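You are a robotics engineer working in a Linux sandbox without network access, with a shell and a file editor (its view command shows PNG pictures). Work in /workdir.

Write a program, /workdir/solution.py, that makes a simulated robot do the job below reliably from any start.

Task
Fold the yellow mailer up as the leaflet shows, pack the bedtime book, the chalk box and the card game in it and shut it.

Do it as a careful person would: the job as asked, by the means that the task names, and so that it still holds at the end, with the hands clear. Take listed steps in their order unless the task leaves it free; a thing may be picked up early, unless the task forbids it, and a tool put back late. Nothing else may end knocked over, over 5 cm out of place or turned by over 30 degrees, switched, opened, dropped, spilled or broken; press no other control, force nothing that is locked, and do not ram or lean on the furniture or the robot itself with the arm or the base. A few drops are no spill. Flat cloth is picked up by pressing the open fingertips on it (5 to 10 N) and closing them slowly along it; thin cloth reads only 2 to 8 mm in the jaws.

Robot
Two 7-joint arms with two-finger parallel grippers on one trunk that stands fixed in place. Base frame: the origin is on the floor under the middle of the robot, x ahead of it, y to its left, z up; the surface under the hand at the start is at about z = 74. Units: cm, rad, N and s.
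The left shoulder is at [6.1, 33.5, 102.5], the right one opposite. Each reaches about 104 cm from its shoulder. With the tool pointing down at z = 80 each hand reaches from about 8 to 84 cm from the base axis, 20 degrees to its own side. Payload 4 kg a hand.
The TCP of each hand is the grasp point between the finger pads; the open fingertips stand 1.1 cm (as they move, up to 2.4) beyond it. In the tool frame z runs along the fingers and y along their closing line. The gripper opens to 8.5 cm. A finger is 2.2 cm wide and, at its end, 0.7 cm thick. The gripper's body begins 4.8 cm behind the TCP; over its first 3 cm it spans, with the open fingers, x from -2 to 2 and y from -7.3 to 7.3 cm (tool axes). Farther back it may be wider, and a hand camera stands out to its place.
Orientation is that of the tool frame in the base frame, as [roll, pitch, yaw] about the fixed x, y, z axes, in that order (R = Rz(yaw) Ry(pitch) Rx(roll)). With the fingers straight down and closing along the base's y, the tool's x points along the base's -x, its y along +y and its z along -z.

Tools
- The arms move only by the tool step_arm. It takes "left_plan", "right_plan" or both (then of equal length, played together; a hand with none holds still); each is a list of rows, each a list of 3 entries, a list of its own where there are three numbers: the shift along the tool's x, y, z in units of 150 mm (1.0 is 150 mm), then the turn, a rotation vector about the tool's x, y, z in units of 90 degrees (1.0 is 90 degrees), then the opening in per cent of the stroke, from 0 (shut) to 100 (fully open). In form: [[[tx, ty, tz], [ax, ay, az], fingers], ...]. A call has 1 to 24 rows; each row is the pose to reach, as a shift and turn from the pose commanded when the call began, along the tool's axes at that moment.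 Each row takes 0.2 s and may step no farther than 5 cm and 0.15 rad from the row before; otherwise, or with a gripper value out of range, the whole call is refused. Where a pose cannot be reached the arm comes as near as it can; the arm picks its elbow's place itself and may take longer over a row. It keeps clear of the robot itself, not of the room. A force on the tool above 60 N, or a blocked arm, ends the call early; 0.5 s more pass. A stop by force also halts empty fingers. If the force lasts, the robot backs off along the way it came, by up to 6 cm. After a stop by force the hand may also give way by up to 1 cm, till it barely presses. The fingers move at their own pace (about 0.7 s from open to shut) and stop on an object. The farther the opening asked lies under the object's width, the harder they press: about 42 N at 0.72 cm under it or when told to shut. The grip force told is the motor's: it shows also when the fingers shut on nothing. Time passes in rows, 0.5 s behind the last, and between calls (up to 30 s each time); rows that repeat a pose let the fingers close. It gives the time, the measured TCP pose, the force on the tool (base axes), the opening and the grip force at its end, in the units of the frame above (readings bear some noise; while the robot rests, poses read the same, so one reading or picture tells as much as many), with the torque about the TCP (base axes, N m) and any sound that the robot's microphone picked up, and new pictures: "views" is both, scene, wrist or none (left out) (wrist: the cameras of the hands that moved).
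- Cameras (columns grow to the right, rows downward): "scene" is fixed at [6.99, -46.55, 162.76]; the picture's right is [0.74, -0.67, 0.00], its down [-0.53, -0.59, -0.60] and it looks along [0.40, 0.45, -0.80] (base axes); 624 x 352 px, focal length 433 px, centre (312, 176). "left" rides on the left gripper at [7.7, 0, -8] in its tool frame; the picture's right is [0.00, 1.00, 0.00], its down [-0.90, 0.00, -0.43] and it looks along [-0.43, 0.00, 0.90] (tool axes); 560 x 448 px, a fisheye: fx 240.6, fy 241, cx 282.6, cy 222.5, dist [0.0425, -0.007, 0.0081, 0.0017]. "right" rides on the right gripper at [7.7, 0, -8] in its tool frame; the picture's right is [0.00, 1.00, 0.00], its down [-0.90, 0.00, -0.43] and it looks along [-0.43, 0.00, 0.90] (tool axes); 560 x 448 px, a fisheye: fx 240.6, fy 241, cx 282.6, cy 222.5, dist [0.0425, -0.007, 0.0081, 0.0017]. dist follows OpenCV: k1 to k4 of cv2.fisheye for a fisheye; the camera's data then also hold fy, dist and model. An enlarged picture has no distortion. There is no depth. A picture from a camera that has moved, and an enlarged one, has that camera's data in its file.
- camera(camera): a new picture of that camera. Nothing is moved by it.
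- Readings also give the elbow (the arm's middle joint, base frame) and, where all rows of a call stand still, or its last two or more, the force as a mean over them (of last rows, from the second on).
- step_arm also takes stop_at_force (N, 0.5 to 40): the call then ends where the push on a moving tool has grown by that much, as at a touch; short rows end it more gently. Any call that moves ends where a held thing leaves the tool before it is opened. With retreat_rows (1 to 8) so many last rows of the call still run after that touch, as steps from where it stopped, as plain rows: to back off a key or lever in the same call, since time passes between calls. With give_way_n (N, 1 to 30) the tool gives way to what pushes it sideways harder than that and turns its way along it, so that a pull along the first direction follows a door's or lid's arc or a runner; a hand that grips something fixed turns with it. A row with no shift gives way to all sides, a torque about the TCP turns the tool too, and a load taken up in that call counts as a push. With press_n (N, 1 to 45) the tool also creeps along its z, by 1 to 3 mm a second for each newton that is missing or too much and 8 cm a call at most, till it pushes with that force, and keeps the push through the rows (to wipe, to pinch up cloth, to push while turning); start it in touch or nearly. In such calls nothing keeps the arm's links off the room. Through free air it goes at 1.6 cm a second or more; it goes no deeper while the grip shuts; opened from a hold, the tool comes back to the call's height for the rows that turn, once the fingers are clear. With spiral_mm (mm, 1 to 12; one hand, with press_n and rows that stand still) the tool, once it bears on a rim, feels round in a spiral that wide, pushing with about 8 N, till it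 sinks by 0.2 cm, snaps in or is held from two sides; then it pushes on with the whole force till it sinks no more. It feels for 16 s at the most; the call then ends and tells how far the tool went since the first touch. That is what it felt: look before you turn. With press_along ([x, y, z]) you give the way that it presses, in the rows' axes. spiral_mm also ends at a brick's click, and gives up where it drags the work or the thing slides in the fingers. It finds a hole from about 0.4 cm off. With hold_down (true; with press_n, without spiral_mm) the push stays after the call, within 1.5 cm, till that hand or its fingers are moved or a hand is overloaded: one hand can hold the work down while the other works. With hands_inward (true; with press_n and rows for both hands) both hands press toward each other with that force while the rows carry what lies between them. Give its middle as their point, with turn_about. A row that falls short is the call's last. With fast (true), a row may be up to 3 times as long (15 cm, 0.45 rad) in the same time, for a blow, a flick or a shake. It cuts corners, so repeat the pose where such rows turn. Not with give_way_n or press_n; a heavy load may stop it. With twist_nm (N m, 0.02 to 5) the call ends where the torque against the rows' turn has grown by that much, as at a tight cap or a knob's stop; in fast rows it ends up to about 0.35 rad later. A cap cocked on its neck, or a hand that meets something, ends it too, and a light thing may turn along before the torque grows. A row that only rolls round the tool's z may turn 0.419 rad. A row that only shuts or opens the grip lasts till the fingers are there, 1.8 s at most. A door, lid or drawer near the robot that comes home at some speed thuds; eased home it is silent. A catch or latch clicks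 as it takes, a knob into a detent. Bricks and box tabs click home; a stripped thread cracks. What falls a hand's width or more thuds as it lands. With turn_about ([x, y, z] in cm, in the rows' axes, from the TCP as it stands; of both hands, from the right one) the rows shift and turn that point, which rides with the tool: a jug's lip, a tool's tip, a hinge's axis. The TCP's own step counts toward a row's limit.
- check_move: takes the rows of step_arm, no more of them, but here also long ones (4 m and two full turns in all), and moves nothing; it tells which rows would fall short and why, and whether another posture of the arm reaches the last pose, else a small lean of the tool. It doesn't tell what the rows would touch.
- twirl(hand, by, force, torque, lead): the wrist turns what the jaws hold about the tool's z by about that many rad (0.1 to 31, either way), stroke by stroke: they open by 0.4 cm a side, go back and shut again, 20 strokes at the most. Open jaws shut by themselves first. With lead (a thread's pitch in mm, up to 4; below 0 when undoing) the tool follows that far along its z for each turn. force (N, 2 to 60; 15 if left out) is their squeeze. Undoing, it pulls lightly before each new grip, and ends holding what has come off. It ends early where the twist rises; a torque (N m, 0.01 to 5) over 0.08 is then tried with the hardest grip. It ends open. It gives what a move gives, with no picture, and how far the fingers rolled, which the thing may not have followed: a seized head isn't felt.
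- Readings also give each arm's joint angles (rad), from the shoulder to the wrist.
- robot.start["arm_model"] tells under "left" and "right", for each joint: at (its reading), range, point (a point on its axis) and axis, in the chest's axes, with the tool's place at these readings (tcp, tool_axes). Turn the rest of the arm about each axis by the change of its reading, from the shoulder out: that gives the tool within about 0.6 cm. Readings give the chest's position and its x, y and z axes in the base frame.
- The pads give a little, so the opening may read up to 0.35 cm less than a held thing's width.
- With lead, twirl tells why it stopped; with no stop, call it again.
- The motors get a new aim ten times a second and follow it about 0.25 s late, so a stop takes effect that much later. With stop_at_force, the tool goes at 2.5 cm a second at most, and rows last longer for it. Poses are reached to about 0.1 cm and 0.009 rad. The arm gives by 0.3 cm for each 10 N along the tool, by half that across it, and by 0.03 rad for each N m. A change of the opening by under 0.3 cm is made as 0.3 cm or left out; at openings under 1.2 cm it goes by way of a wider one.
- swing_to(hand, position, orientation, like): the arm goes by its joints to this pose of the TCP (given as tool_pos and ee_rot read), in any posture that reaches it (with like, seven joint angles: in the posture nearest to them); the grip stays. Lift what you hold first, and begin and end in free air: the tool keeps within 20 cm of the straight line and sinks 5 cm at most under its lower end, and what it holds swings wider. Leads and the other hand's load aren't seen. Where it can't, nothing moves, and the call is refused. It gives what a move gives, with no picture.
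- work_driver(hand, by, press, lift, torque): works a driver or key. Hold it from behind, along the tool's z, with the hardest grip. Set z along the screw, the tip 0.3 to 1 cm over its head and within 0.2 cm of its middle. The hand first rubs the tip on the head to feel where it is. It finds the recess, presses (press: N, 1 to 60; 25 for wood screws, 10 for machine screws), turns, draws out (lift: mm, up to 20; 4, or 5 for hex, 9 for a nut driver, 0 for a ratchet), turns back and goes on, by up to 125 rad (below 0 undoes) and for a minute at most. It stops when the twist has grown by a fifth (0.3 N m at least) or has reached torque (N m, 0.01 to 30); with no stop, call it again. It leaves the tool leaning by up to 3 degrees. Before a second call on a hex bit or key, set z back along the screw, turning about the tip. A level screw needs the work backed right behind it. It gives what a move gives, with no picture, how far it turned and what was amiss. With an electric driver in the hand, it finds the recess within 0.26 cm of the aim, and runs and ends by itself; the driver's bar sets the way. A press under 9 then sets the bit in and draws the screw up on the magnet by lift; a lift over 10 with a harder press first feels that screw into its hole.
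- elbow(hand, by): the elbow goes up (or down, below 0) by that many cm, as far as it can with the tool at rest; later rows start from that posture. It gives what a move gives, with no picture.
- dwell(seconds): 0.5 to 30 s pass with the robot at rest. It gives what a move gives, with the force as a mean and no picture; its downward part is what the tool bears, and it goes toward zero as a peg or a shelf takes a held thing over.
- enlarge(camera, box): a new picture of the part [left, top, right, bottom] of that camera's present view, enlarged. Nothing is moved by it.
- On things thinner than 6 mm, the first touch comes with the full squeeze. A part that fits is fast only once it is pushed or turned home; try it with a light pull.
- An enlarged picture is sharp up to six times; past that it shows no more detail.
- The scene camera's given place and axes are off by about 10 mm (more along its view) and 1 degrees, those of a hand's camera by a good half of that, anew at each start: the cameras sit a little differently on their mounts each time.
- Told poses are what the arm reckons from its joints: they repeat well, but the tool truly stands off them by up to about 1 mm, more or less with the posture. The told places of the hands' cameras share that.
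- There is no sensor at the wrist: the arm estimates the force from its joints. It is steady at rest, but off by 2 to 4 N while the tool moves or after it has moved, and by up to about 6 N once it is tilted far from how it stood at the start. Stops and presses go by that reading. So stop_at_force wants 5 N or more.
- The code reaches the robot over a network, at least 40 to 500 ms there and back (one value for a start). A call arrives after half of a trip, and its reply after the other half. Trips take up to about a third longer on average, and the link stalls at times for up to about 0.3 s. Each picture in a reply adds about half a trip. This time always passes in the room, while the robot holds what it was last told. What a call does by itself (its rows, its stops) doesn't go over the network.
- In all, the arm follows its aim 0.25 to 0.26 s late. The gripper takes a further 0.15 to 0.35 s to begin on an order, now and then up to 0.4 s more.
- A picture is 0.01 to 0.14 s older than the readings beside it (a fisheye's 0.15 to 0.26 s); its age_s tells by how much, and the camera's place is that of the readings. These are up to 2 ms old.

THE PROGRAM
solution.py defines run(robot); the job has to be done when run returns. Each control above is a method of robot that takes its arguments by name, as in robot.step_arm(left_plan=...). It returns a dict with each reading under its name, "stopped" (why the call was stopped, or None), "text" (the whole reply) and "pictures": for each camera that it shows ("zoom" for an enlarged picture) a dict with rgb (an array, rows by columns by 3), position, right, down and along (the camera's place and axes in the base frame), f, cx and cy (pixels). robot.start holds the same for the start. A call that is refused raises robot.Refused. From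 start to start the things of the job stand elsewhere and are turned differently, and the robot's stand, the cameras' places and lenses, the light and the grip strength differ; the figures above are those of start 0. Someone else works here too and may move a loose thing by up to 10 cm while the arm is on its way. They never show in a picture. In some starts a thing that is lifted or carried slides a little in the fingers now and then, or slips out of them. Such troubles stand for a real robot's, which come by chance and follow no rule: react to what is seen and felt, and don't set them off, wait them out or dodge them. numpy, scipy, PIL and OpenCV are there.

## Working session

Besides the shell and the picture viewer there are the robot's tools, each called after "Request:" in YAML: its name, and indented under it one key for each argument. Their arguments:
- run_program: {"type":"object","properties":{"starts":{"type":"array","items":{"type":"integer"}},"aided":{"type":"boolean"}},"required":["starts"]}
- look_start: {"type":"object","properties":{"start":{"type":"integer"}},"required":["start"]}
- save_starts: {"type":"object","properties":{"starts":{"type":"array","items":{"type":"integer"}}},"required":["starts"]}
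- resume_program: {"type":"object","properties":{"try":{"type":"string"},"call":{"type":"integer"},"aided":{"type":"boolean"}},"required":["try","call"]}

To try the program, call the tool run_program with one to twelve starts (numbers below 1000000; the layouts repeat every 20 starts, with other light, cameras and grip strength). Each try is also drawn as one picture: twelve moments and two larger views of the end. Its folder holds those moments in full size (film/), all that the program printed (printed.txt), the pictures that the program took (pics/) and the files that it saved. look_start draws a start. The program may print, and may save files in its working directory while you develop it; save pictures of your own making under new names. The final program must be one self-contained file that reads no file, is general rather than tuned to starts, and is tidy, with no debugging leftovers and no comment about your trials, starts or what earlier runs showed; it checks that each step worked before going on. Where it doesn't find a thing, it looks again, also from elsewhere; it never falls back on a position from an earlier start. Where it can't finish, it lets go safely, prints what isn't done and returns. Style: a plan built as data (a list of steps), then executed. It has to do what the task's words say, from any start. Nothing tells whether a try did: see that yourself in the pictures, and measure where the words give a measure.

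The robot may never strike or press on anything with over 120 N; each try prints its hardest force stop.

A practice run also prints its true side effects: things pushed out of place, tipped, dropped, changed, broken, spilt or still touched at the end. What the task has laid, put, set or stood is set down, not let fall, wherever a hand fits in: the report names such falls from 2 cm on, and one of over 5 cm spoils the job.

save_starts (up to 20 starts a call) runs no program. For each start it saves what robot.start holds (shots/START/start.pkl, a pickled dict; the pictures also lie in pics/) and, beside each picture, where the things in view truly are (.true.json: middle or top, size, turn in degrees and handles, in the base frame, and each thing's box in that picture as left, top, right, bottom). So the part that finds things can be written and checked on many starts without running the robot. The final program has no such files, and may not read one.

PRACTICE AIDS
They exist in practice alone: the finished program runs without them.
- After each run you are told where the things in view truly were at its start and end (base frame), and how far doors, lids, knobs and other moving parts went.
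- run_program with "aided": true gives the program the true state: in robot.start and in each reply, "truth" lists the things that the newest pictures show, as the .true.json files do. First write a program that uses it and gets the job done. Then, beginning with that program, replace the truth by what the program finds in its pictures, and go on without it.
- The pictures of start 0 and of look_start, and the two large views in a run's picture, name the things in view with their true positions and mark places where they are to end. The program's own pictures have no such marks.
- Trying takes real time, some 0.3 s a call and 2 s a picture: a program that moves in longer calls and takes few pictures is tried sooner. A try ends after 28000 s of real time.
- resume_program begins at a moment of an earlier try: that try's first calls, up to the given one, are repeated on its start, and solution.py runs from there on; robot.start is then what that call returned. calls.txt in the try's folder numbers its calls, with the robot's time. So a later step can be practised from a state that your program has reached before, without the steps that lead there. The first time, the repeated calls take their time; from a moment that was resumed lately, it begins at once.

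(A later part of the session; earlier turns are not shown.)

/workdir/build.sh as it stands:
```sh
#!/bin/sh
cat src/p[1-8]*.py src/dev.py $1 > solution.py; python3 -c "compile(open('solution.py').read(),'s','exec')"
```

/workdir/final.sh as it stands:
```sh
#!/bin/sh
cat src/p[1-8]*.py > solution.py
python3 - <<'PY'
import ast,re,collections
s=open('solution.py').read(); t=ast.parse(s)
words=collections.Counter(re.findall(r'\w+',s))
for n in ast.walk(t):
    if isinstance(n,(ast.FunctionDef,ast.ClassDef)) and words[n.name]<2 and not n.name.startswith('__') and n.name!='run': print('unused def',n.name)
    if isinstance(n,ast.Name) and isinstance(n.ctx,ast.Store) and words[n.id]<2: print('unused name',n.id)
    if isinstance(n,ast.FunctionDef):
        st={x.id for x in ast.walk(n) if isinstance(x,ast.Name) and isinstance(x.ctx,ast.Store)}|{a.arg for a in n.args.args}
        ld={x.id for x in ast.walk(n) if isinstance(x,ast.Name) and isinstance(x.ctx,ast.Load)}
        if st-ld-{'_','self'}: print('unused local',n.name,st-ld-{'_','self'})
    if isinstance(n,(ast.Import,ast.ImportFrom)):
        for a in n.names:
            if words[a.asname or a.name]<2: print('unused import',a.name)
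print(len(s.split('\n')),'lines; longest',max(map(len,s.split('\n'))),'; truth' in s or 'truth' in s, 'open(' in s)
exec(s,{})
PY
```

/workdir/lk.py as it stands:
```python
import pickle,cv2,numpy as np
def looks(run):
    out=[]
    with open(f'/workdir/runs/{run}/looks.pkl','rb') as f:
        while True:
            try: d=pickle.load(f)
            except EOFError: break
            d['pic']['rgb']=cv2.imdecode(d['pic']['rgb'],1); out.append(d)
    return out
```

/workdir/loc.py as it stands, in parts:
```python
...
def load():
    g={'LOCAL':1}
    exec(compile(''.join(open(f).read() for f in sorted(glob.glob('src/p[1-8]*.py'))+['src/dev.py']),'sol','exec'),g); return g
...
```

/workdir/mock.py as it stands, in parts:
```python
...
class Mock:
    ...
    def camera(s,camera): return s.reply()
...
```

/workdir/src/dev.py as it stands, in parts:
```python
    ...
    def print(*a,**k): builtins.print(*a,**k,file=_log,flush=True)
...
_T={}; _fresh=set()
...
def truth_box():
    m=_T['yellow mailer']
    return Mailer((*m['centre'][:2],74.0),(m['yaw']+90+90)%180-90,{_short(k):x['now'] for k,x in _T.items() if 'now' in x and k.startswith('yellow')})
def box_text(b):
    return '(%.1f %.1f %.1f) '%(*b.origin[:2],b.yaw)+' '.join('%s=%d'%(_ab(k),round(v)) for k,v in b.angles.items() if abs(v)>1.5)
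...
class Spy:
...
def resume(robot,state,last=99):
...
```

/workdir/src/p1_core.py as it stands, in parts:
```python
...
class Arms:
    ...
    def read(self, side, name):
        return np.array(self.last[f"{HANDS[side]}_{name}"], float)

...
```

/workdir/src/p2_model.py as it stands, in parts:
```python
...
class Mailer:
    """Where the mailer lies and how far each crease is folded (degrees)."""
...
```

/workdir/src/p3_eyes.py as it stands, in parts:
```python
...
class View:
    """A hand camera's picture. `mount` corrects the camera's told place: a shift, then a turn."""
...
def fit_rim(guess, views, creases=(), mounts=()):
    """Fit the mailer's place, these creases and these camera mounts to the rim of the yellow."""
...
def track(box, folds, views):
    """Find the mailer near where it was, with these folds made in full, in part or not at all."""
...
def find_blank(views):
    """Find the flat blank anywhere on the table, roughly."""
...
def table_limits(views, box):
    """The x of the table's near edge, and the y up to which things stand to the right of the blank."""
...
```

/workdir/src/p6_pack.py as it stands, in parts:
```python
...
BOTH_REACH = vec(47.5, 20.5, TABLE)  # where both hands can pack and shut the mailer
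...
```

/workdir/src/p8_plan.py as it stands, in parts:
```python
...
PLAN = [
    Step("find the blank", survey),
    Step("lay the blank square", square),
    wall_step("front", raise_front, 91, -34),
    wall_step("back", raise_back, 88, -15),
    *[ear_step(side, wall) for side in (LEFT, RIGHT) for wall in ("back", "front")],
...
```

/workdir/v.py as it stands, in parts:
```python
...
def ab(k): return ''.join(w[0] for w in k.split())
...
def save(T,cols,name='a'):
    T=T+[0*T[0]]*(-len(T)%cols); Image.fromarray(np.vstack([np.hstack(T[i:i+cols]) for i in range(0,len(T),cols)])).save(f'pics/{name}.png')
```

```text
raise the front wall: stopped in row 12 (right hand): the arm was blocked (hand on something outside); the commanded pose is now the measured one
raise the front wall: stopped in row 12 (right hand): the arm was blocked (hand on something outside); the commanded pose is now the measured one
raise the front wall: stopped in row 12 (right hand): the arm was blocked (hand on something outside); the commanded pose is now the measured one
raise the front wall: stopped in row 12 (right hand): the arm was blocked (hand on something outside); the commanded pose is now the measured one
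raise the front wall: stopped in row 12 (right hand): the arm was blocked (hand on something outside); the commanded pose is now the measured one
Not done: raise the front wall; raise the back wall; fold in the left back ear; fold in the left front ear; fold in the right back ear; fold in the right front ear; set the lid upright; fold and lock the right wall; fold and lock the left wall; bring the mailer within both hands' reach; pack the bedtime book; pack the chalk box; pack the card game; fold the tuck flap; fold in the left wing; fold in the right wing; shut the lid.

start 318: the program ran to its end; ended at 694 s after 288 calls; force stops 0; side effects: none; picture: runs/054_start318/film.png
truly, at the start (base frame, cm): yellow mailer middle [49.5, 21.2, 74.1], turned -63.0 degrees; bedtime book middle [38.4, -9.3, 75.3], turned -18.0 degrees; yellow mailer inside top [49.8, 21.4, 74.3], turned -63.0 degrees; chalk box middle [46.7, -12.0, 75.3], turned -108.0 degrees; card game middle [55.1, -14.8, 75.3], turned -108.0 degrees; gift tray middle [46.7, -12.0, 74.5], turned -108.0 degrees; yellow mailer back wall middle [58.2, 25.7, 74.1], turned to -0.0 degrees (shut 90.0, open 0.0); yellow mailer front wall middle [40.8, 16.7, 74.1], turned to 0.0 degrees (shut 90.0, open 0.0); yellow mailer left outer wall middle [43.3, 33.2, 74.1], turned to 0.0 degrees (shut 90.0, open 0.0); yellow mailer right outer wall middle [55.7, 9.2, 74.1], turned to 0.0 degrees (shut 90.0, open 0.0); yellow mailer left back ear middle [52.4, 36.5, 74.1], turned to 0.0 degrees (shut 90.0, open 0.0); yellow mailer right inner wall middle [59.3, 2.2, 74.1], turned to 0.0 degrees (shut 90.0, open 0.0); yellow mailer left front ear middle [35.3, 27.7, 74.1], turned to -0.0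 degrees (shut 90.0, open 0.0); yellow mailer right back ear middle [63.7, 14.8, 74.1], turned to 0.0 degrees (shut 90.0, open 0.0); yellow mailer right front ear middle [46.5, 5.9, 74.1], turned to -0.0 degrees (shut 90.0, open 0.0); yellow mailer left wall top middle [41.4, 36.7, 74.1], turned to 0.0 degrees (shut 90.0, open 0.0)
truly, at the end (base frame, cm): yellow mailer left wall top middle [47.3, 30.0, 81.5], turned to 87.1 degrees (shut 90.0, open 0.0); yellow mailer left outer wall middle [47.3, 30.3, 77.8], turned to 89.6 degrees (shut 90.0, open 0.0); yellow mailer left inner wall middle [47.3, 29.6, 77.9], turned to 92.4 degrees (shut 90.0, open 0.0); yellow mailer left lid wing middle [47.4, 28.8, 78.5], turned to 97.8 degrees (shut 90.0, open 0.0); yellow mailer front wall middle [41.0, 20.5, 77.8], turned to 89.3 degrees (shut 90.0, open 0.0); yellow mailer tuck flap middle [41.3, 20.5, 77.7], turned to 88.5 degrees (shut 90.0, open 0.0); yellow mailer lid middle [47.2, 20.5, 81.2], turned to 91.2 degrees (shut 90.0, open 0.0); yellow mailer right wall top middle [47.1, 10.9, 81.5], turned to 88.7 degrees (shut 90.0, open 0.0); yellow mailer back wall middle [53.3, 20.4, 77.8], turned to 91.0 degrees (shut 90.0, open 0.0); yellow mailer right outer wall middle [47.1, 10.6, 77.8], turned to 89.6 degrees (shut 90.0, open 0.0); yellow mailer right lid wing middle [47.2, 12.1, 78.5], turned to 96.4 degrees (shut 90.0, open 0.0); yellow mailer right inner wall middle [47.1, 11.3, 77.9], turned to 90.7 degrees (shut 90.0, open 0.0); gift tray middle [46.7, -12.0, 74.5], turned -108.0 degrees
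truly, parts that move: yellow mailer back wall turns from 90 (shut) to 0 (open) degrees: -0 at the start, -0.2 to 91.1 on the way, 91 at the end; yellow mailer front wall turns from 90 (shut) to 0 (open) degrees: 0 at the start, 0 to 156.8 on the way, 89.3 at the end; yellow mailer left outer wall turns from 90 (shut) to 0 (open) degrees: 0 at the start, -6.3 to 90.3 on the way, 89.6 at the end; yellow mailer right outer wall turns from 90 (shut) to 0 (open) degrees: 0 at the start, 0 to 90.4 on the way, 89.6 at the end; yellow mailer left back ear turns from 90 (shut) to 0 (open) degrees: 0 at the start, -33.4 to 145 on the way, 89.6 at the end; yellow mailer right inner wall turns from 90 (shut) to 0 (open) degrees: 0 at the start, 0 to 109.7 on the way, 90.7 at the end; yellow mailer left front ear turns from 90 (shut) to 0 (open) degrees: -0 at the start, -63.9 to 153.3 on the way, 89.6 at the end; yellow mailer right back ear turns from 90 (shut) to 0 (open) degrees: 0 at the start, -51.5 to 145.4 on the way, 89.6 at the end
The mailer is folded, packed and shut.
```

View /workdir/runs/054_start296/film.png

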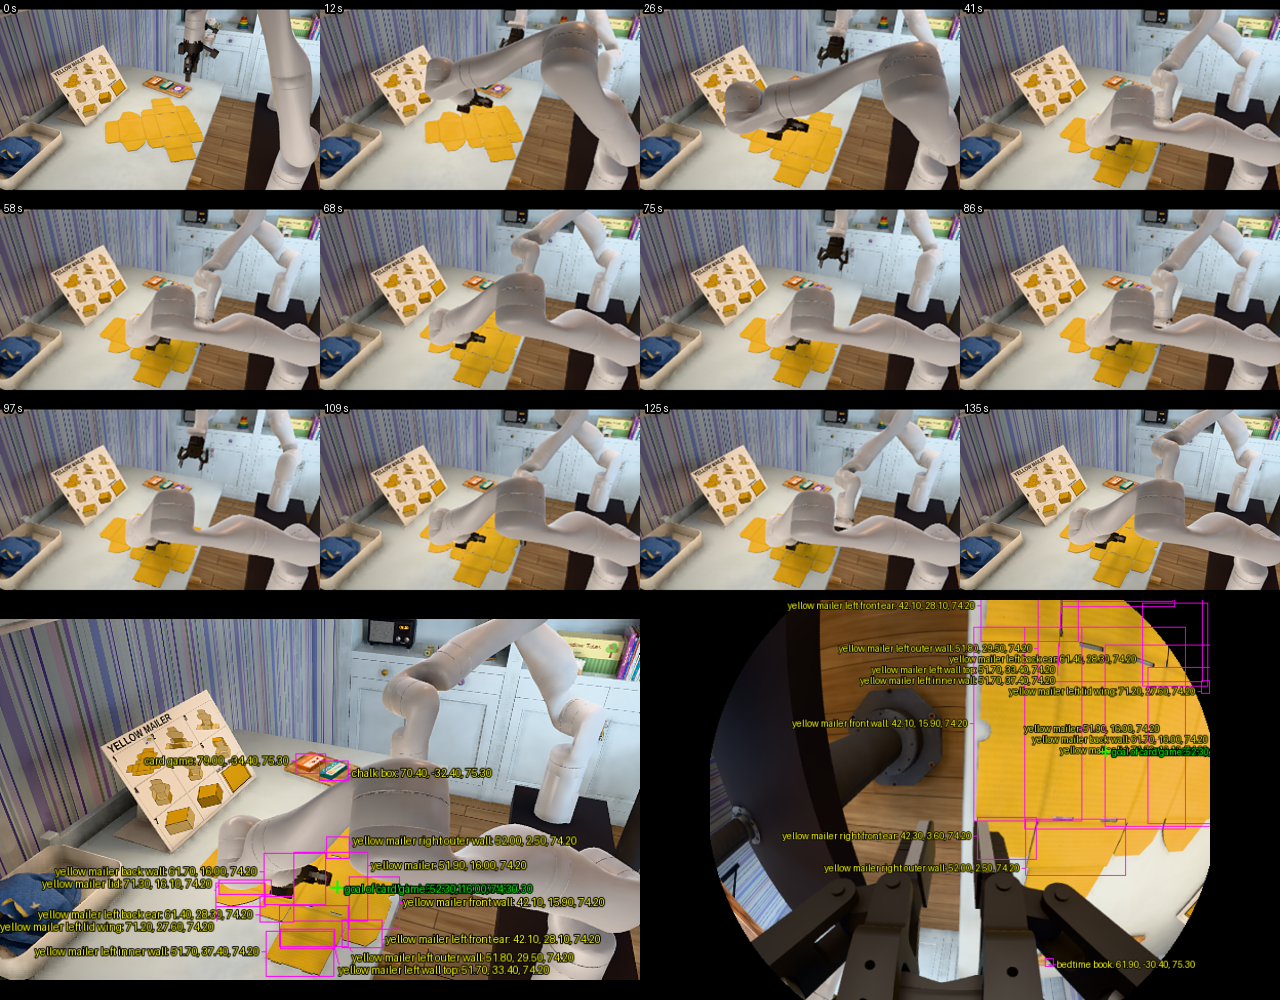

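```bash
cd /workdir && cp solution.py bak/final_054.py; ls runs/054_start296 runs/054_start296/pics; sed -n 15,36p runs/054_start296/calls.txt | cut -c1-200; echo; sed -n 268,328p runs/054_start274/calls.txt | cut -c1-160
```

```text
runs/054_start296:
calls.txt
film
film.png
pics
printed.txt
solution.py

runs/054_start296/pics:
000_left.json
000_left.png
000_right.json
000_right.png
000_scene.json
000_scene.png
004_left.json
004_left.png
006_right.json
006_right.png
008_left.json
008_left.png
009_right.json
009_right.png
012_left.json
012_left.png
013_right.json
013_right.png
014_left.json
014_left.png
015_right.json
015_right.png
017_left.json
017_left.png
018_right.json
018_right.png
024_left.json
024_left.png
025_right.json
025_right.png
026_left.json
026_left.png
027_right.json
027_right.png
029_right.json
029_right.png
040_left.json
040_left.png
041_right.json
041_right.png
043_right.json
043_right.png
054_left.json
054_left.png
055_right.json
055_right.png
058_right.json
058_right.png
069_left.json
069_left.png
070_right.json
070_right.png
073_right.json
073_right.png
084_left.json
084_left.png
085_right.json
085_right.png
087_right.json
087_right.png
15 15.2 s camera
16 15.3 s camera
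17 18.1 s step_arm
18 22.6 s step_arm
19 25.8 s step_arm
20 25.8 s camera
21 26.0 s camera
22 26.2 s camera
23 26.4 s camera
24 30.3 s step_arm
25 30.3 s camera
26 35.5 s step_arm
27 38.9 s step_arm
28 40.7 s step_arm
29 42.5 s step_arm
30 43.6 s step_arm
31 45.6 s step_arm
32 47.8 s step_arm
33 47.9 s camera
34 48.1 s camera
35 52.3 s step_arm
36 52.4 s camera

268 625.5 s dwell
269 629.9 s step_arm
270 630.1 s camera
271 632.6 s step_arm
272 638.1 s step_arm
273 638.4 s camera
274 638.8 s camera
275 641.8 s step_arm
276 642.0 s camera
277 648.1 s step_arm
278 653.7 s step_arm
279 656.5 s step_arm
280 659.5 s step_arm
281 663.2 s step_arm
282 667.0 s dwell
283 668.4 s step_arm
284 670.0 s step_arm
285 672.3 s step_arm
286 673.2 s step_arm
287 675.5 s step_arm
288 677.5 s step_arm
289 679.5 s step_arm
290 680.9 s step_arm
291 682.8 s step_arm
292 686.1 s step_arm
293 686.4 s camera
294 686.8 s camera
295 689.7 s step_arm
296 690.0 s camera
297 693.8 s step_arm
298 699.4 s step_arm
299 702.3 s step_arm
300 705.3 s step_arm
301 709.0 s step_arm
302 712.8 s dwell
303 714.2 s step_arm
304 715.7 s step_arm
305 718.5 s step_arm
306 722.2 s dwell
307 725.9 s step_arm
308 730.5 s step_arm
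309 730.7 s camera
310 731.1 s camera
311 733.6 s step_arm
312 733.8 s camera
313 734.2 s camera
314 737.4 s step_arm
315 738.9 s step_arm
316 741.0 s step_arm
317 743.0 s step_arm
318 743.3 s camera
319 743.7 s camera
320 747.6 s step_arm
321 749.2 s step_arm
322 751.9 s step_arm
323 754.6 s step_arm
324 755.0 s camera
325 755.5 s camera
326 758.5 s step_arm
327 759.9 s step_arm
328 762.6 s step_arm
```

View /workdir/runs/054_start274/film.png

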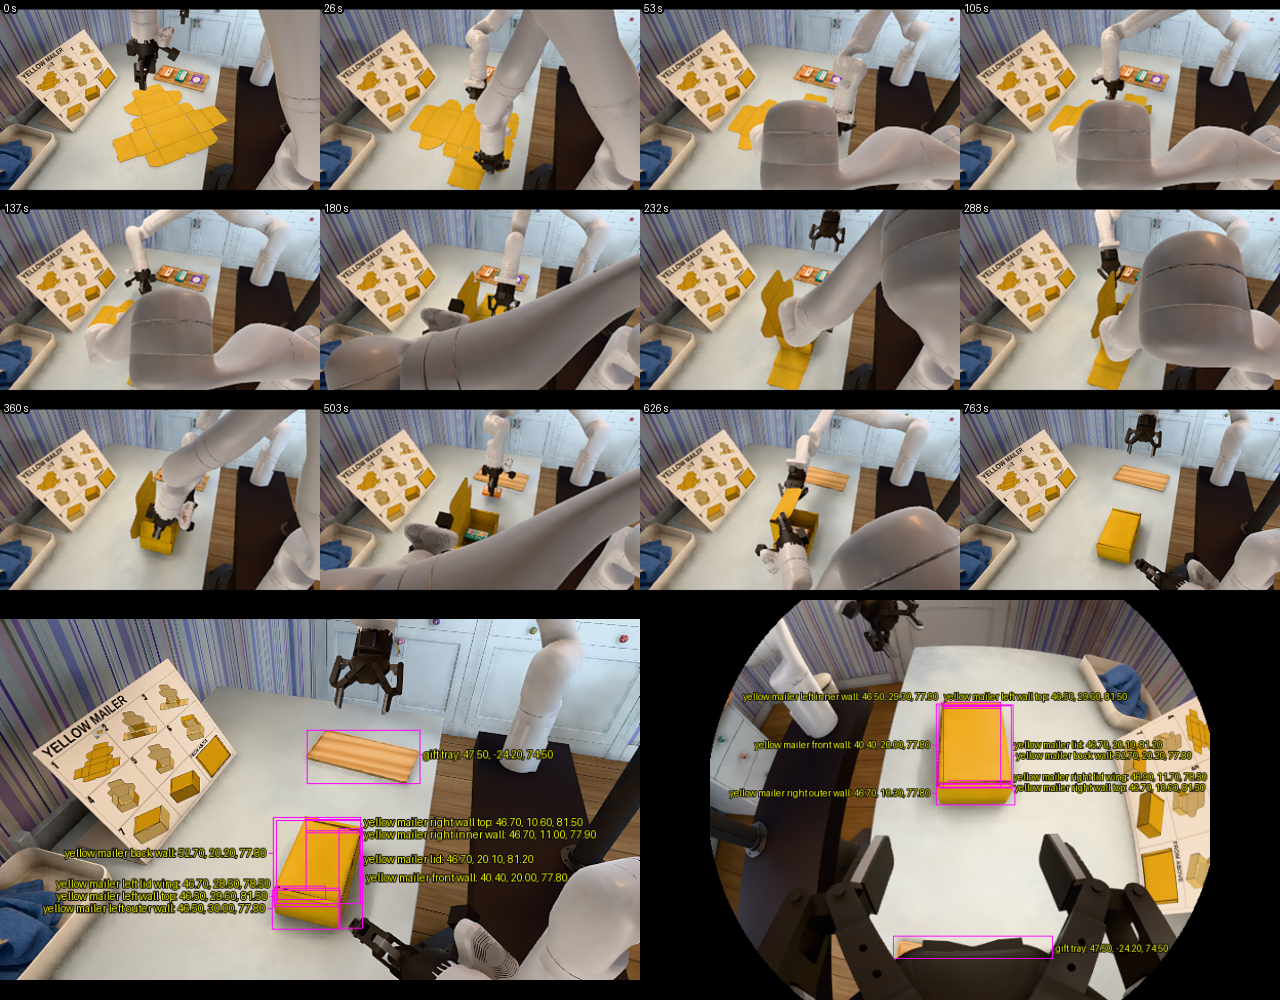

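```bash
cd /workdir && ls runs/054_start274/pics/*.png | tail -32 | xargs -n1 basename | tr '\n' ' '; ls shots | tr '\n' ' '
```

```text
257_right.png 258_left.png 264_right.png 266_left.png 267_right.png 269_right.png 272_right.png 281_right.png 285_left.png 286_right.png 288_left.png 292_left.png 298_left.png 301_left.png 302_right.png 304_right.png 308_right.png 314_right.png 317_left.png 318_right.png 320_right.png 338_left.png 339_right.png 341_right.png 355_left.png 356_right.png 358_left.png 359_right.png 365_left.png 366_right.png 371_left.png 372_right.png 0 1 10 11 12 13 14 15 16 17 18 19 2 3 4 5 6 7 8 9 # notes (dev only)
```

```bash
cd /workdir && cat mont.py | head -12; python3 - <<'EOF'
from PIL import Image
import numpy as np
d='runs/054_start274/pics/'
I=[np.array(Image.open(d+n+'.png').convert('RGB')) for n in ('281_right','318_right','320_right','338_left','339_right','355_left')]
Image.fromarray(np.vstack([np.hstack(I[:3]),np.hstack(I[3:])])).save('pics/a.png')
EOF
```

```text
import sys
from PIL import Image, ImageDraw
def mont(files,out,cols=3,scale=1.0,label=True):
    ims=[Image.open(f).convert('RGB') if isinstance(f,str) else f for f in files]
    w=max(i.width for i in ims);h=max(i.height for i in ims)
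    rows=(len(ims)+cols-1)//cols
    W=Image.new('RGB',(w*cols,h*rows))
    for k,i in enumerate(ims):
        W.paste(i,((k%cols)*w,(k//cols)*h))
        if label and isinstance(files[k],str):
            ImageDraw.Draw(W).text(((k%cols)*w+3,(k//cols)*h+3),files[k].split('/')[-1],fill=(255,0,0))
    if scale!=1: W=W.resize((int(W.width*scale),int(W.height*scale)),Image.LANCZOS)
```

View /workdir/pics/a.png

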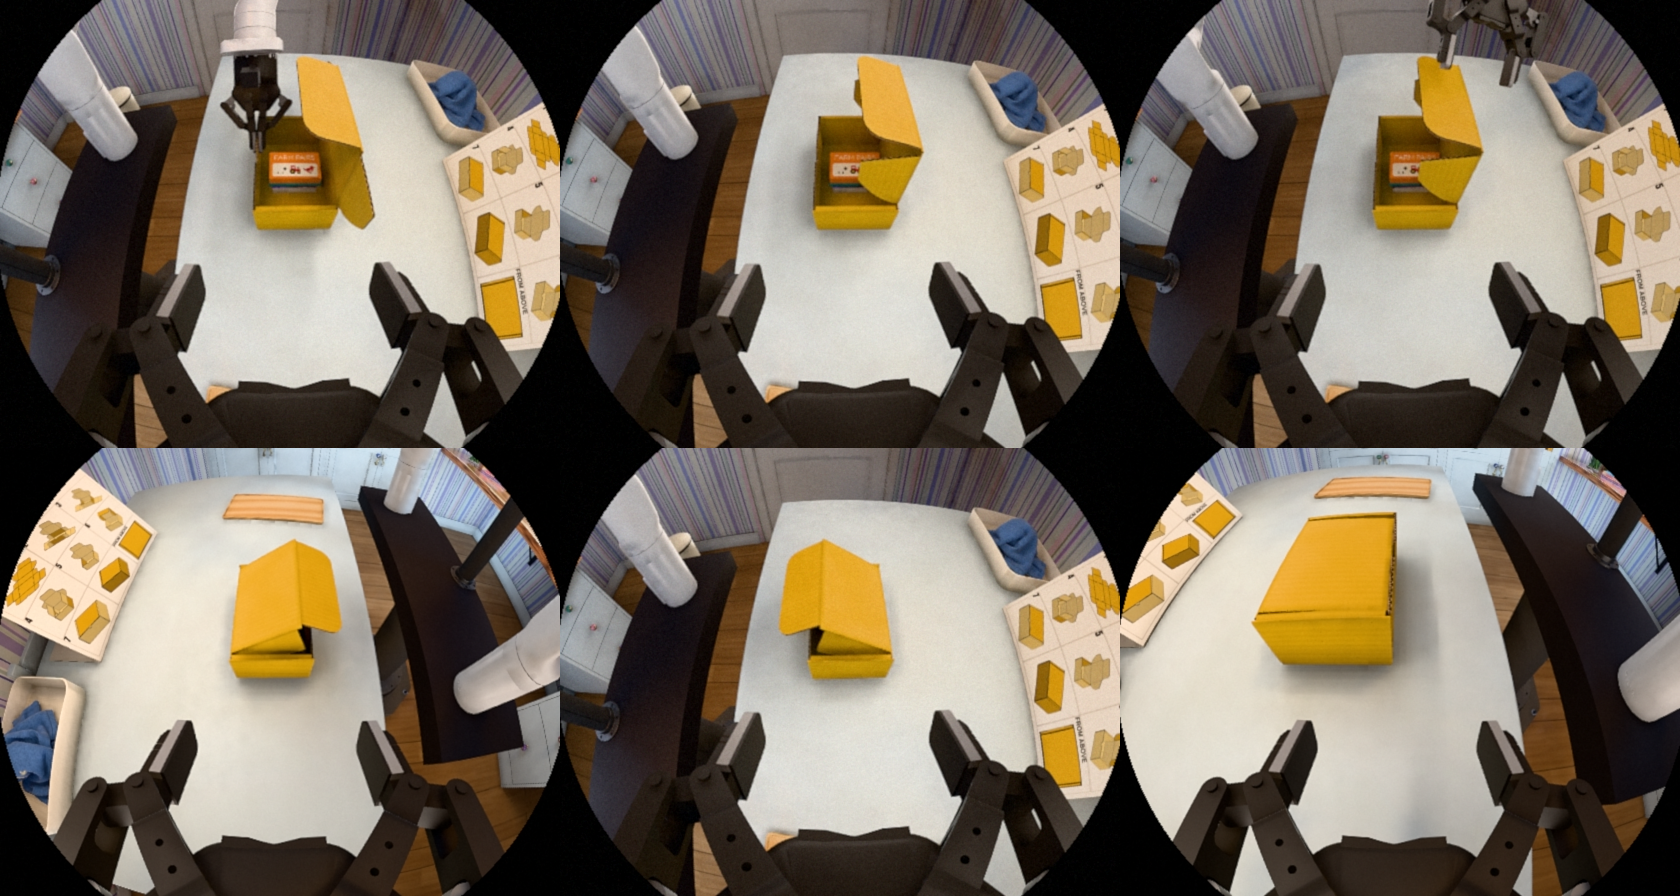

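```bash
cd /workdir && cat runs/054_start274/pics/318_right.json | tr -d ' \n'; echo; cat > fp.py <<'EOF'
"views of a final (unlogged) run"
from v import *
import json
def pic(run,name):
    d=json.load(open(f'runs/{run}/pics/{name}.json')); d['rgb']=np.array(Image.open(f'runs/{run}/pics/{name}.png').convert('RGB'))
    for k in('position','right','down','along'): d[k]=np.array(d[k])
    return d
def names(run): return [f.split('/')[-1][:-4] for f in sorted(glob.glob(f'runs/{run}/pics/*.png')) if '/000_' not in f]
def calibrate(run):
    mo={'left':np.zeros(6),'right':np.zeros(6)}
    V=lambda n: View(pic(run,n),mo[n[4:]])
    vs=[V(n) for n in names(run)[:6]]
    box=fit_rim(find_blank(vs[:2]),vs,(),list(mo.values()))
    return mo,V,box,vs
def folds_before(k):
    f={}
    for s in PLAN[:k]: f.update(s.folds)
    return f
EOF
cat > h1.py <<'EOF'
from fp import *
for run in sorted(x.split('/')[1] for x in glob.glob('runs/054_*')):
    mo,V,box,vs=calibrate(run); print(run,box.origin,round(box.yaw,1),'edge,things',table_limits(vs[:4],box),[m.round(5).tolist() for m in mo.values()] if '274' in run or '296' in run else '')
    if '296' in run: continue
    N=names(run); i=N.index('317_left') if '274' in run else len(N)-5
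    b=track(Mailer(BOTH_REACH,0,folds_before(18)),PLAN[18].folds,[V(N[i]),V(N[i+1])])
    print('   ',N[i:i+3],b.origin,round(b.yaw,1),{ab(k):round(b.angles[k]) for k in('lid','tuck')})
EOF
python3 h1.py
```

```text
{"position":[45.48,-4.25,112.62],"right":[1.0,0.0019,0.0018],"down":[0.0024,-0.9237,-0.3831],"along":[0.001,0.3831,-0.9237],"f":240.6,"cx":282.6,"cy":222.5,"fy":241.0,"dist":[0.0425,-0.007,0.0081,0.0017],"model":"fisheye","age_s":0.161}
054_start120 [42.95  9.99 74.  ] 9.7 edge,things (np.float64(27.25), np.float64(-23.75)) 
    ['318_left', '319_right', '321_right'] [47.43 20.48 74.  ] 0.4 {'l': -4, 't': 75}
054_start142 [54.45 20.75 74.  ] 36.3 edge,things (np.float64(32.25), np.float64(-13.25)) 
    ['314_left', '315_right', '317_right'] [47.16 20.55 74.  ] -0.1 {'l': -1, 't': 73}
054_start164 [50.44 12.9  74.  ] 61.6 edge,things (np.float64(32.25), np.float64(-15.75)) 
    ['315_left', '316_right', '318_right'] [47.45 20.51 74.  ] -0.2 {'l': -1, 't': 75}
054_start186 [39.78 16.18 74.  ] -1.1 edge,things (np.float64(22.25), np.float64(-8.75)) 
    ['314_left', '315_right', '317_right'] [47.19 20.82 74.  ] -0.6 {'l': -1, 't': 72}
054_start208 [51.01 13.35 74.  ] -22.7 edge,things (np.float64(27.25), np.float64(-12.25)) 
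    ['315_left', '316_right', '318_right'] [47.63 20.53 74.  ] 0.7 {'l': -1, 't': 74}
054_start230 [43.64  7.02 74.  ] -8.0 edge,things (np.float64(27.25), np.float64(-20.75)) 
    ['313_left', '314_right', '317_right'] [47.4  20.59 74.  ] 0.6 {'l': -1, 't': 76}
054_start252 [48.15 20.26 74.  ] -14.4 edge,things (np.float64(32.25), np.float64(-6.25)) 
    ['318_left', '319_right', '321_right'] [47.17 20.56 74.  ] 0.5 {'l': -1, 't': 75}
054_start274 [43.08 14.01 74.  ] -49.2 edge,things (np.float64(27.25), np.float64(-15.75)) [[0.41851, -0.23031, -0.35933, 0.00907, 0.00291, -0.00189], [-0.09909, 0.29423, -0.0634, 0.00953, 0.00665, 0.00769]]
    ['317_left', '318_right', '320_right'] [47.56 20.41 74.  ] 0.3 {'l': -1, 't': 75}
054_start296 [55.33  3.24 74.  ] 33.1 edge,things (np.float64(37.25), np.float64(-22.75)) [[-0.18289, 0.03703, -0.41333, 0.00744, 0.00496, -0.0118], [0.63058, 0.28799, 1.56565, -0.00818, -0.00407, -0.00533]]
054_start318 [49.56 21.18 74.  ] 27.5 edge,things (np.float64(27.25), np.float64(-1.25)) 
    ['316_left', '317_right', '319_right'] [47.34 20.5  74.  ] -0.2 {'l': 0, 't': 75}
```

```bash
cd /workdir
for r in runs/04[123]_* runs/051_*; do echo -n "$(basename $r) $(head -1 $r/states.txt | python3 -c "import sys,ast; print([round(x,1) for x in ast.literal_eval(sys.stdin.read())[-1][:2]])"); "; done; echo
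cat > x_274.py <<'EOF'
STATE=(18,274,[[0.41851, -0.23031, -0.35933, 0.00907, 0.00291, -0.00189], [-0.09909, 0.29423, -0.0634, 0.00953, 0.00665, 0.00769]],[47.56,20.41,74.],0.3,[46.25,16.25,74.])
PLAN[17]=PLAN[17]._replace(holding=None)
TRIES=2
def run(robot): resume(robot,STATE,18)
EOF
./build.sh x_274.py; grep -A22 "STEP 18" runs/051_start14/log.txt | cut -c1-170
```

```text
041_start11 [48.0, 28.0]; 041_start13 [43.0, 18.8]; 041_start16 [52.0, 16.0]; 041_start18 [46.2, 28.0]; 042_start16 [52.0, 16.0]; 042_start17 [43.0, 23.8]; 042_start18 [46.2, 28.0]; 042_start19 [46.2, 16.0]; 042_start2 [51.2, 18.2]; 042_start5 [48.2, 27.2]; 042_start7 [52.0, 16.0]; 042_start9 [46.2, 25.2]; 043_start0 [46.2, 16.0]; 043_start1 [43.0, 16.0]; 043_start19 [46.2, 16.0]; 043_start2 [51.1, 18.8]; 043_start3 [43.0, 27.8]; 043_start4 [51.2, 16.2]; 043_start6 [43.0, 22.8]; 043_start8 [46.2, 20.2]; 051_start10 [46.2, 16.0]; 051_start11 [48.0, 28.0]; 051_start12 [48.8, 25.8]; 051_start14 [46.2, 16.2]; 051_start15 [43.0, 24.8]; 051_start17 [43.0, 23.8]; 051_start8 [46.2, 20.2]; 
STEP 18 shut the lid
[269] let_go:1 t636 L[-1  2  1] g1.6 e128 (47.4 20.4 0.0 0 t0)   
[270] let_go:2 t641 L[-1  1  0] g8.5 e134 (47.4 20.4 0.0 0 t0)   
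LOOK2 (47.3 20.5 0.6) q0.98 err [-0.07, 0.07] 0.6 
[273] shut:21 t644 L[0 3 1] g7.0 e134 (47.4 20.4 0.0 0 t0)   
LOOK1 (47.4 20.5 -0.1) q0.96 err [0.02, 0.15] -0.1 
[275] shut:22 t650 L[2 0 3] g6.9 e135 (47.4 20.4 0.0 0 t0) t=78 l=39 b=91  
[276] shut:23 t656 R[-1  0  1] g0.0 e115 (47.4 20.4 0.0 0 t0)   
[277] shut:25 t660 L[0 0 3] g4.6 e136 (47.6 20.4 0.0 0 t0) t=114 l=44 !['stopped in row 10 (left hand): the held thing left the tool; the commanded pose is now the measur
[278] shut:25 t661 R[4 3 0] g0.0 e115 (47.5 20.4 0.0 0 t0)   
[279] shut:25 t662 L[-3  0  5] g4.7 e136 (47.5 20.4 0.0 0 t0)   
[280] shut:26 t665 L[0 1 4] g5.0 e129 (47.5 20.4 0.0 0 t0) l=60  
[281] shut:27 t668 L[1 2 3] g8.5 e134 (47.3 20.4 0.0 0 t0) t=91 l=88 bedt[47.6, 20.6, 75.1] y90 t0  
[282] shut:28 t672 L[0 2 2] g8.5 e134 R[2 0 1] g0.0 e115 (47.3 20.4 0.0 0 t0)   
[283] shut:29 t674 L[ 0  1 -1] g8.4 e136 (47.3 20.4 0.0 0 t0)   
[284] shut:30 t675 L[-1  0  0] g0.0 e136 (47.3 20.4 0.0 0 t0)   
[285] shut:31 t678 L[-2  2 15] g0.0 e134 (47.3 20.4 0.0 0 t0) l=91 t=88  
[286] shut:32 t682 L[-2  2 15] g0.0 e134 R[0 2 1] g0.0 e115 (47.3 20.4 0.0 0 t0)   
[287] shut:33 t686 L[0 1 1] g8.5 e134 (47.3 20.4 0.0 0 t0)   
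[288] shut:34 t690 R[1 3 0] g8.5 e138 (47.3 20.4 0.0 0 t0)   
LOOK2 (47.1 20.5 0.1) q0.98 err [-0.2, 0.11] 0.1 
The mailer is folded, packed and shut.
```

Request:
resume_program:
  try: "054_start274"
  call: 274
  aided: true

```text
start 274: the program ran to its end; ended at 688 s after 18 calls; force stops 0; side effects: none; picture: runs/055_start274/film.png
truly, at the start (base frame, cm): yellow mailer middle [43.1, 13.9, 74.1], turned -139.0 degrees; bedtime book middle [38.8, -23.2, 75.3], turned -6.0 degrees; yellow mailer inside top [43.3, 13.6, 74.3], turned -139.0 degrees; chalk box middle [47.5, -24.2, 75.3], turned -96.0 degrees; card game middle [56.2, -25.1, 75.3], turned -96.0 degrees; yellow mailer left outer wall middle [53.3, 22.8, 74.1], turned to 0.0 degrees (shut 90.0, open 0.0); yellow mailer left wall top middle [56.3, 25.4, 74.1], turned to 0.0 degrees (shut 90.0, open 0.0); gift tray middle [47.5, -24.2, 74.5], turned -96.0 degrees; yellow mailer left back ear middle [58.7, 14.6, 74.1], turned to 0.0 degrees (shut 90.0, open 0.0); yellow mailer left front ear middle [46.0, 29.3, 74.1], turned to -0.0 degrees (shut 90.0, open 0.0); yellow mailer left inner wall middle [59.2, 27.9, 74.1], turned to 0.0 degrees (shut 90.0, open 0.0); yellow mailer back wall middle [49.5, 6.5, 74.1], turned to -0.0 degrees (shut 90.0, open 0.0); yellow mailer front wall middle [36.7, 21.3, 74.1], turned to 0.0 degrees (shut 90.0, open 0.0); yellow mailer left lid wing middle [64.4, 6.7, 74.1], turned to 0.0 degrees (shut 90.0, open 0.0); yellow mailer lid middle [55.8, -0.8, 74.1], turned to 0.0 degrees (shut 90.0, open 0.0); yellow mailer right outer wall middle [32.8, 5.1, 74.1], turned to -0.0 degrees (shut 90.0, open 0.0)
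truly, at the end (base frame, cm): yellow mailer left wall top middle [47.3, 29.8, 81.5], turned to 86.8 degrees (shut 90.0, open 0.0); yellow mailer left outer wall middle [47.3, 30.1, 77.8], turned to 89.6 degrees (shut 90.0, open 0.0); yellow mailer left inner wall middle [47.3, 29.4, 77.9], turned to 92.6 degrees (shut 90.0, open 0.0); yellow mailer left lid wing middle [47.4, 28.6, 78.5], turned to 96.2 degrees (shut 90.0, open 0.0); yellow mailer front wall middle [41.2, 20.2, 77.8], turned to 89.3 degrees (shut 90.0, open 0.0); yellow mailer tuck flap middle [41.5, 20.2, 77.7], turned to 88.5 degrees (shut 90.0, open 0.0); yellow mailer lid middle [47.4, 20.2, 81.2], turned to 91.2 degrees (shut 90.0, open 0.0); yellow mailer right wall top middle [47.4, 10.7, 81.5], turned to 89.8 degrees (shut 90.0, open 0.0); yellow mailer back wall middle [53.4, 20.3, 77.8], turned to 91.0 degrees (shut 90.0, open 0.0); yellow mailer right outer wall middle [47.4, 10.4, 77.8], turned to 89.6 degrees (shut 90.0, open 0.0); yellow mailer right lid wing middle [47.5, 11.8, 78.5], turned to 96.0 degrees (shut 90.0, open 0.0); yellow mailer right inner wall middle [47.4, 11.1, 77.9], turned to 89.6 degrees (shut 90.0, open 0.0); gift tray middle [47.5, -24.2, 74.5], turned -96.0 degrees
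truly, parts that move: yellow mailer left outer wall turns from 90 (shut) to 0 (open) degrees: 0 at the start, -11.6 to 90.3 on the way, 89.6 at the end; yellow mailer left wall top turns from 90 (shut) to 0 (open) degrees: 0 at the start, -0.6 to 99.6 on the way, 86.8 at the end; yellow mailer left back ear turns from 90 (shut) to 0 (open) degrees: 0 at the start, -42.3 to 144.2 on the way, 89.6 at the end; yellow mailer left front ear turns from 90 (shut) to 0 (open) degrees: -0 at the start, -64.3 to 154.3 on the way, 89.6 at the end; yellow mailer left inner wall turns from 90 (shut) to 0 (open) degrees: 0 at the start, 0 to 107.8 on the way, 92.6 at the end; yellow mailer back wall turns from 90 (shut) to 0 (open) degrees: -0 at the start, -0.1 to 91.1 on the way, 91 at the end; yellow mailer front wall turns from 90 (shut) to 0 (open) degrees: 0 at the start, 0 to 156.9 on the way, 89.3 at the end; yellow mailer left lid wing turns from 90 (shut) to 0 (open) degrees: 0 at the start, 0 to 161.6 on the way, 96.2 at the end
```

```bash
cd /workdir && cut -c1-170 runs/055_start274/log.txt; cat > x_peek.py <<'EOF'
def run(robot):
    r=robot.start; builtins.print('\n'.join(l for l in r['text'].split('\n') if not('joint' in l or 'chest' in l or 'torque' in l))[:900])
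    s=Spy(robot)
    for c in('left','right','scene'): s.camera(camera=c)
    builtins.print(box_text(truth_box()),_T['yellow mailer']['tilt'])
    robot.enlarge(camera='scene',box=[230,130,430,300])
EOF
./build.sh x_peek.py
```

```text
LOOK2 (47.5 20.4 0.3) q0.98 err [-0.05, 0.02] 0.3 
STEP 18 shut the lid
[277] shut:21 t643 L[0 2 1] g7.0 e134 (47.6 20.4 0.0 0 t0) t=75 lw=96 rw=96 lt=86 rt=89 b=89 lbe=89 rbe=89 li=92 ri=89 bedt[47.9, 20.5, 75.1] y90 t0 chal[48.0, 20.4, 76.7
LOOK1 (47.6 20.4 -0.1) q0.96 err [0.01, 0.03] -0.1 
[279] shut:22 t649 L[0 2 6] g6.9 e135 (47.6 20.4 0.0 0 t0) t=79 l=38 f=89 lfe=89  
[280] shut:23 t654 R[ 0  3 -2] g0.0 e115 (47.5 20.4 0.0 0 t0) ro=89  
[281] shut:25 t658 L[-1  2  3] g5.2 e136 (47.7 20.4 0.0 0 t0) t=114 l=41  
[282] shut:26 t662 L[0 4 4] g4.9 e129 (47.6 20.3 0.0 0 t0) l=60  
[283] shut:27 t665 L[1 4 5] g8.5 e134 (47.4 20.2 0.0 0 t0) t=92 l=87 rfe=89  
[284] shut:28 t669 L[1 3 5] g8.5 e134 R[ 0  2 -2] g0.0 e115 (47.4 20.2 0.0 0 t0)   
[285] shut:29 t670 L[-1  2  0] g8.4 e136 (47.4 20.2 0.0 0 t0)   
[286] shut:30 t672 L[0 3 1] g0.0 e136 (47.4 20.2 0.0 0 t0)   
[287] shut:31 t675 L[-1  3 13] g0.0 e134 (47.4 20.2 0.0 0 t0) l=91 t=88  
[288] shut:32 t679 L[-1  3 14] g0.0 e134 R[ 0  2 -2] g0.0 e115 (47.4 20.2 0.0 0 t0)   
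[289] shut:34 t682 L[-2  4  2] g8.5 e126 (47.4 20.2 0.0 0 t0)   
SYNC 1 [0.03, 0.19, -0.0] 0.002 False
[290] shut:35 t687 R[ 0  1 -3] g8.5 e138 (47.4 20.2 0.0 0 t0) lo=89  
LOOK2 (47.2 20.3 1.2) q0.98 err [-0.16, 0.12] 1.2 
```

Request:
resume_program:
  try: "054_start274"
  call: 280
  aided: true

```text
start 274: the program ran to its end; ended at 661 s after 4 calls; force stops 0; side effects: parcel lid is still touched; parcel flap is still touched; picture: runs/056_start274/film.png
truly, at the start (base frame, cm): yellow mailer middle [43.1, 13.9, 74.1], turned -139.0 degrees; bedtime book middle [38.8, -23.2, 75.3], turned -6.0 degrees; yellow mailer inside top [43.3, 13.6, 74.3], turned -139.0 degrees; chalk box middle [47.5, -24.2, 75.3], turned -96.0 degrees; card game middle [56.2, -25.1, 75.3], turned -96.0 degrees; yellow mailer left outer wall middle [53.3, 22.8, 74.1], turned to 0.0 degrees (shut 90.0, open 0.0); yellow mailer left wall top middle [56.3, 25.4, 74.1], turned to 0.0 degrees (shut 90.0, open 0.0); gift tray middle [47.5, -24.2, 74.5], turned -96.0 degrees; yellow mailer left back ear middle [58.7, 14.6, 74.1], turned to 0.0 degrees (shut 90.0, open 0.0); yellow mailer left front ear middle [46.0, 29.3, 74.1], turned to -0.0 degrees (shut 90.0, open 0.0); yellow mailer left inner wall middle [59.2, 27.9, 74.1], turned to 0.0 degrees (shut 90.0, open 0.0); yellow mailer back wall middle [49.5, 6.5, 74.1], turned to -0.0 degrees (shut 90.0, open 0.0); yellow mailer front wall middle [36.7, 21.3, 74.1], turned to 0.0 degrees (shut 90.0, open 0.0); yellow mailer left lid wing middle [64.4, 6.7, 74.1], turned to 0.0 degrees (shut 90.0, open 0.0); yellow mailer lid middle [55.8, -0.8, 74.1], turned to 0.0 degrees (shut 90.0, open 0.0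); yellow mailer right outer wall middle [32.8, 5.1, 74.1], turned to -0.0 degrees (shut 90.0, open 0.0)
truly, at the end (base frame, cm): yellow mailer middle [46.3, 20.4, 74.2], turned -90.0 degrees; bedtime book middle [46.9, 20.5, 75.1], turned 91.0 degrees; chalk box middle [47.1, 20.5, 76.7], turned 1.0 degrees; card game middle [47.0, 20.5, 78.3], turned 0.0 degrees; yellow mailer tuck flap middle [42.8, 20.4, 86.5], turned to 114.6 degrees (shut 90.0, open 0.0); yellow mailer back wall middle [52.5, 20.5, 77.8], turned to 89.8 degrees (shut 90.0, open 0.0); yellow mailer lid middle [48.2, 20.4, 85.6], turned to 47.2 degrees (shut 90.0, open 0.0); yellow mailer left lid wing middle [46.2, 28.8, 83.6], turned to 96.2 degrees (shut 90.0, open 0.0); yellow mailer front wall middle [40.2, 20.4, 77.8], turned to 89.9 degrees (shut 90.0, open 0.0); yellow mailer right lid wing middle [46.4, 12.0, 83.6], turned to 96.1 degrees (shut 90.0, open 0.0); yellow mailer left wall top middle [46.3, 30.0, 81.5], turned to 86.8 degrees (shut 90.0, open 0.0); yellow mailer right wall top middle [46.4, 10.9, 81.5], turned to 89.8 degrees (shut 90.0, open 0.0); yellow mailer left inner wall middle [46.3, 29.6, 77.9], turned to 92.6 degrees (shut 90.0, open 0.0); yellow mailer right inner wall middle [46.4, 11.3, 77.9], turned to 89.6 degrees (shut 90.0, open 0.0); yellow mailer left outer wall middle [46.3, 30.3, 77.9], turned to 89.6 degrees (shut 90.0, open 0.0); yellow mailer right outer wall middle [46.4, 10.6, 77.9], turned to 89.6 degrees (shut 90.0, open 0.0)
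truly, parts that move: yellow mailer left outer wall turns from 90 (shut) to 0 (open) degrees: 0 at the start, 0 to 89.6 on the way, 89.6 at the end; yellow mailer left wall top turns from 90 (shut) to 0 (open) degrees: 0 at the start, 0 to 86.8 on the way, 86.8 at the end; yellow mailer left back ear turns from 90 (shut) to 0 (open) degrees: 0 at the start, 0 to 0 on the way, 0 at the end; yellow mailer left front ear turns from 90 (shut) to 0 (open) degrees: -0 at the start, -0 to -0 on the way, -0 at the end; yellow mailer left inner wall turns from 90 (shut) to 0 (open) degrees: 0 at the start, 0 to 92.6 on the way, 92.6 at the end; yellow mailer back wall turns from 90 (shut) to 0 (open) degrees: -0 at the start, -0 to 91.1 on the way, 89.8 at the end; yellow mailer front wall turns from 90 (shut) to 0 (open) degrees: 0 at the start, 0 to 89.9 on the way, 89.9 at the end; yellow mailer left lid wing turns from 90 (shut) to 0 (open) degrees: 0 at the start, 0 to 96.3 on the way, 96.2 at the end
clock: 659.5
left_tool_pos: [43.49, 20.75, 86.42]
left_ee_rot: [-2.485, -0.504, -1.927]
left_force: [-3.6, 4.4, 17.1]
left_finger_gap: 6.57
left_grip_force: 38.2
left_elbow: [23.28, 60.3, 129.39]
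right_tool_pos: [55.61, 19.99, 79.84]
right_ee_rot: [-2.382, 0.225, 0.216]
right_force: [0.2, 1.6, -2.5]
right_finger_gap: 0.0
right_grip_force: 31.3
right_elbow: [42.99, -17.6, 115.19]
(46.3 20.4 0.0) f=90 b=90 l=47 t=115 lw=96 lo=90 lt=87 li=93 rw=96 ro=90 rt=90 ri=90 0
```

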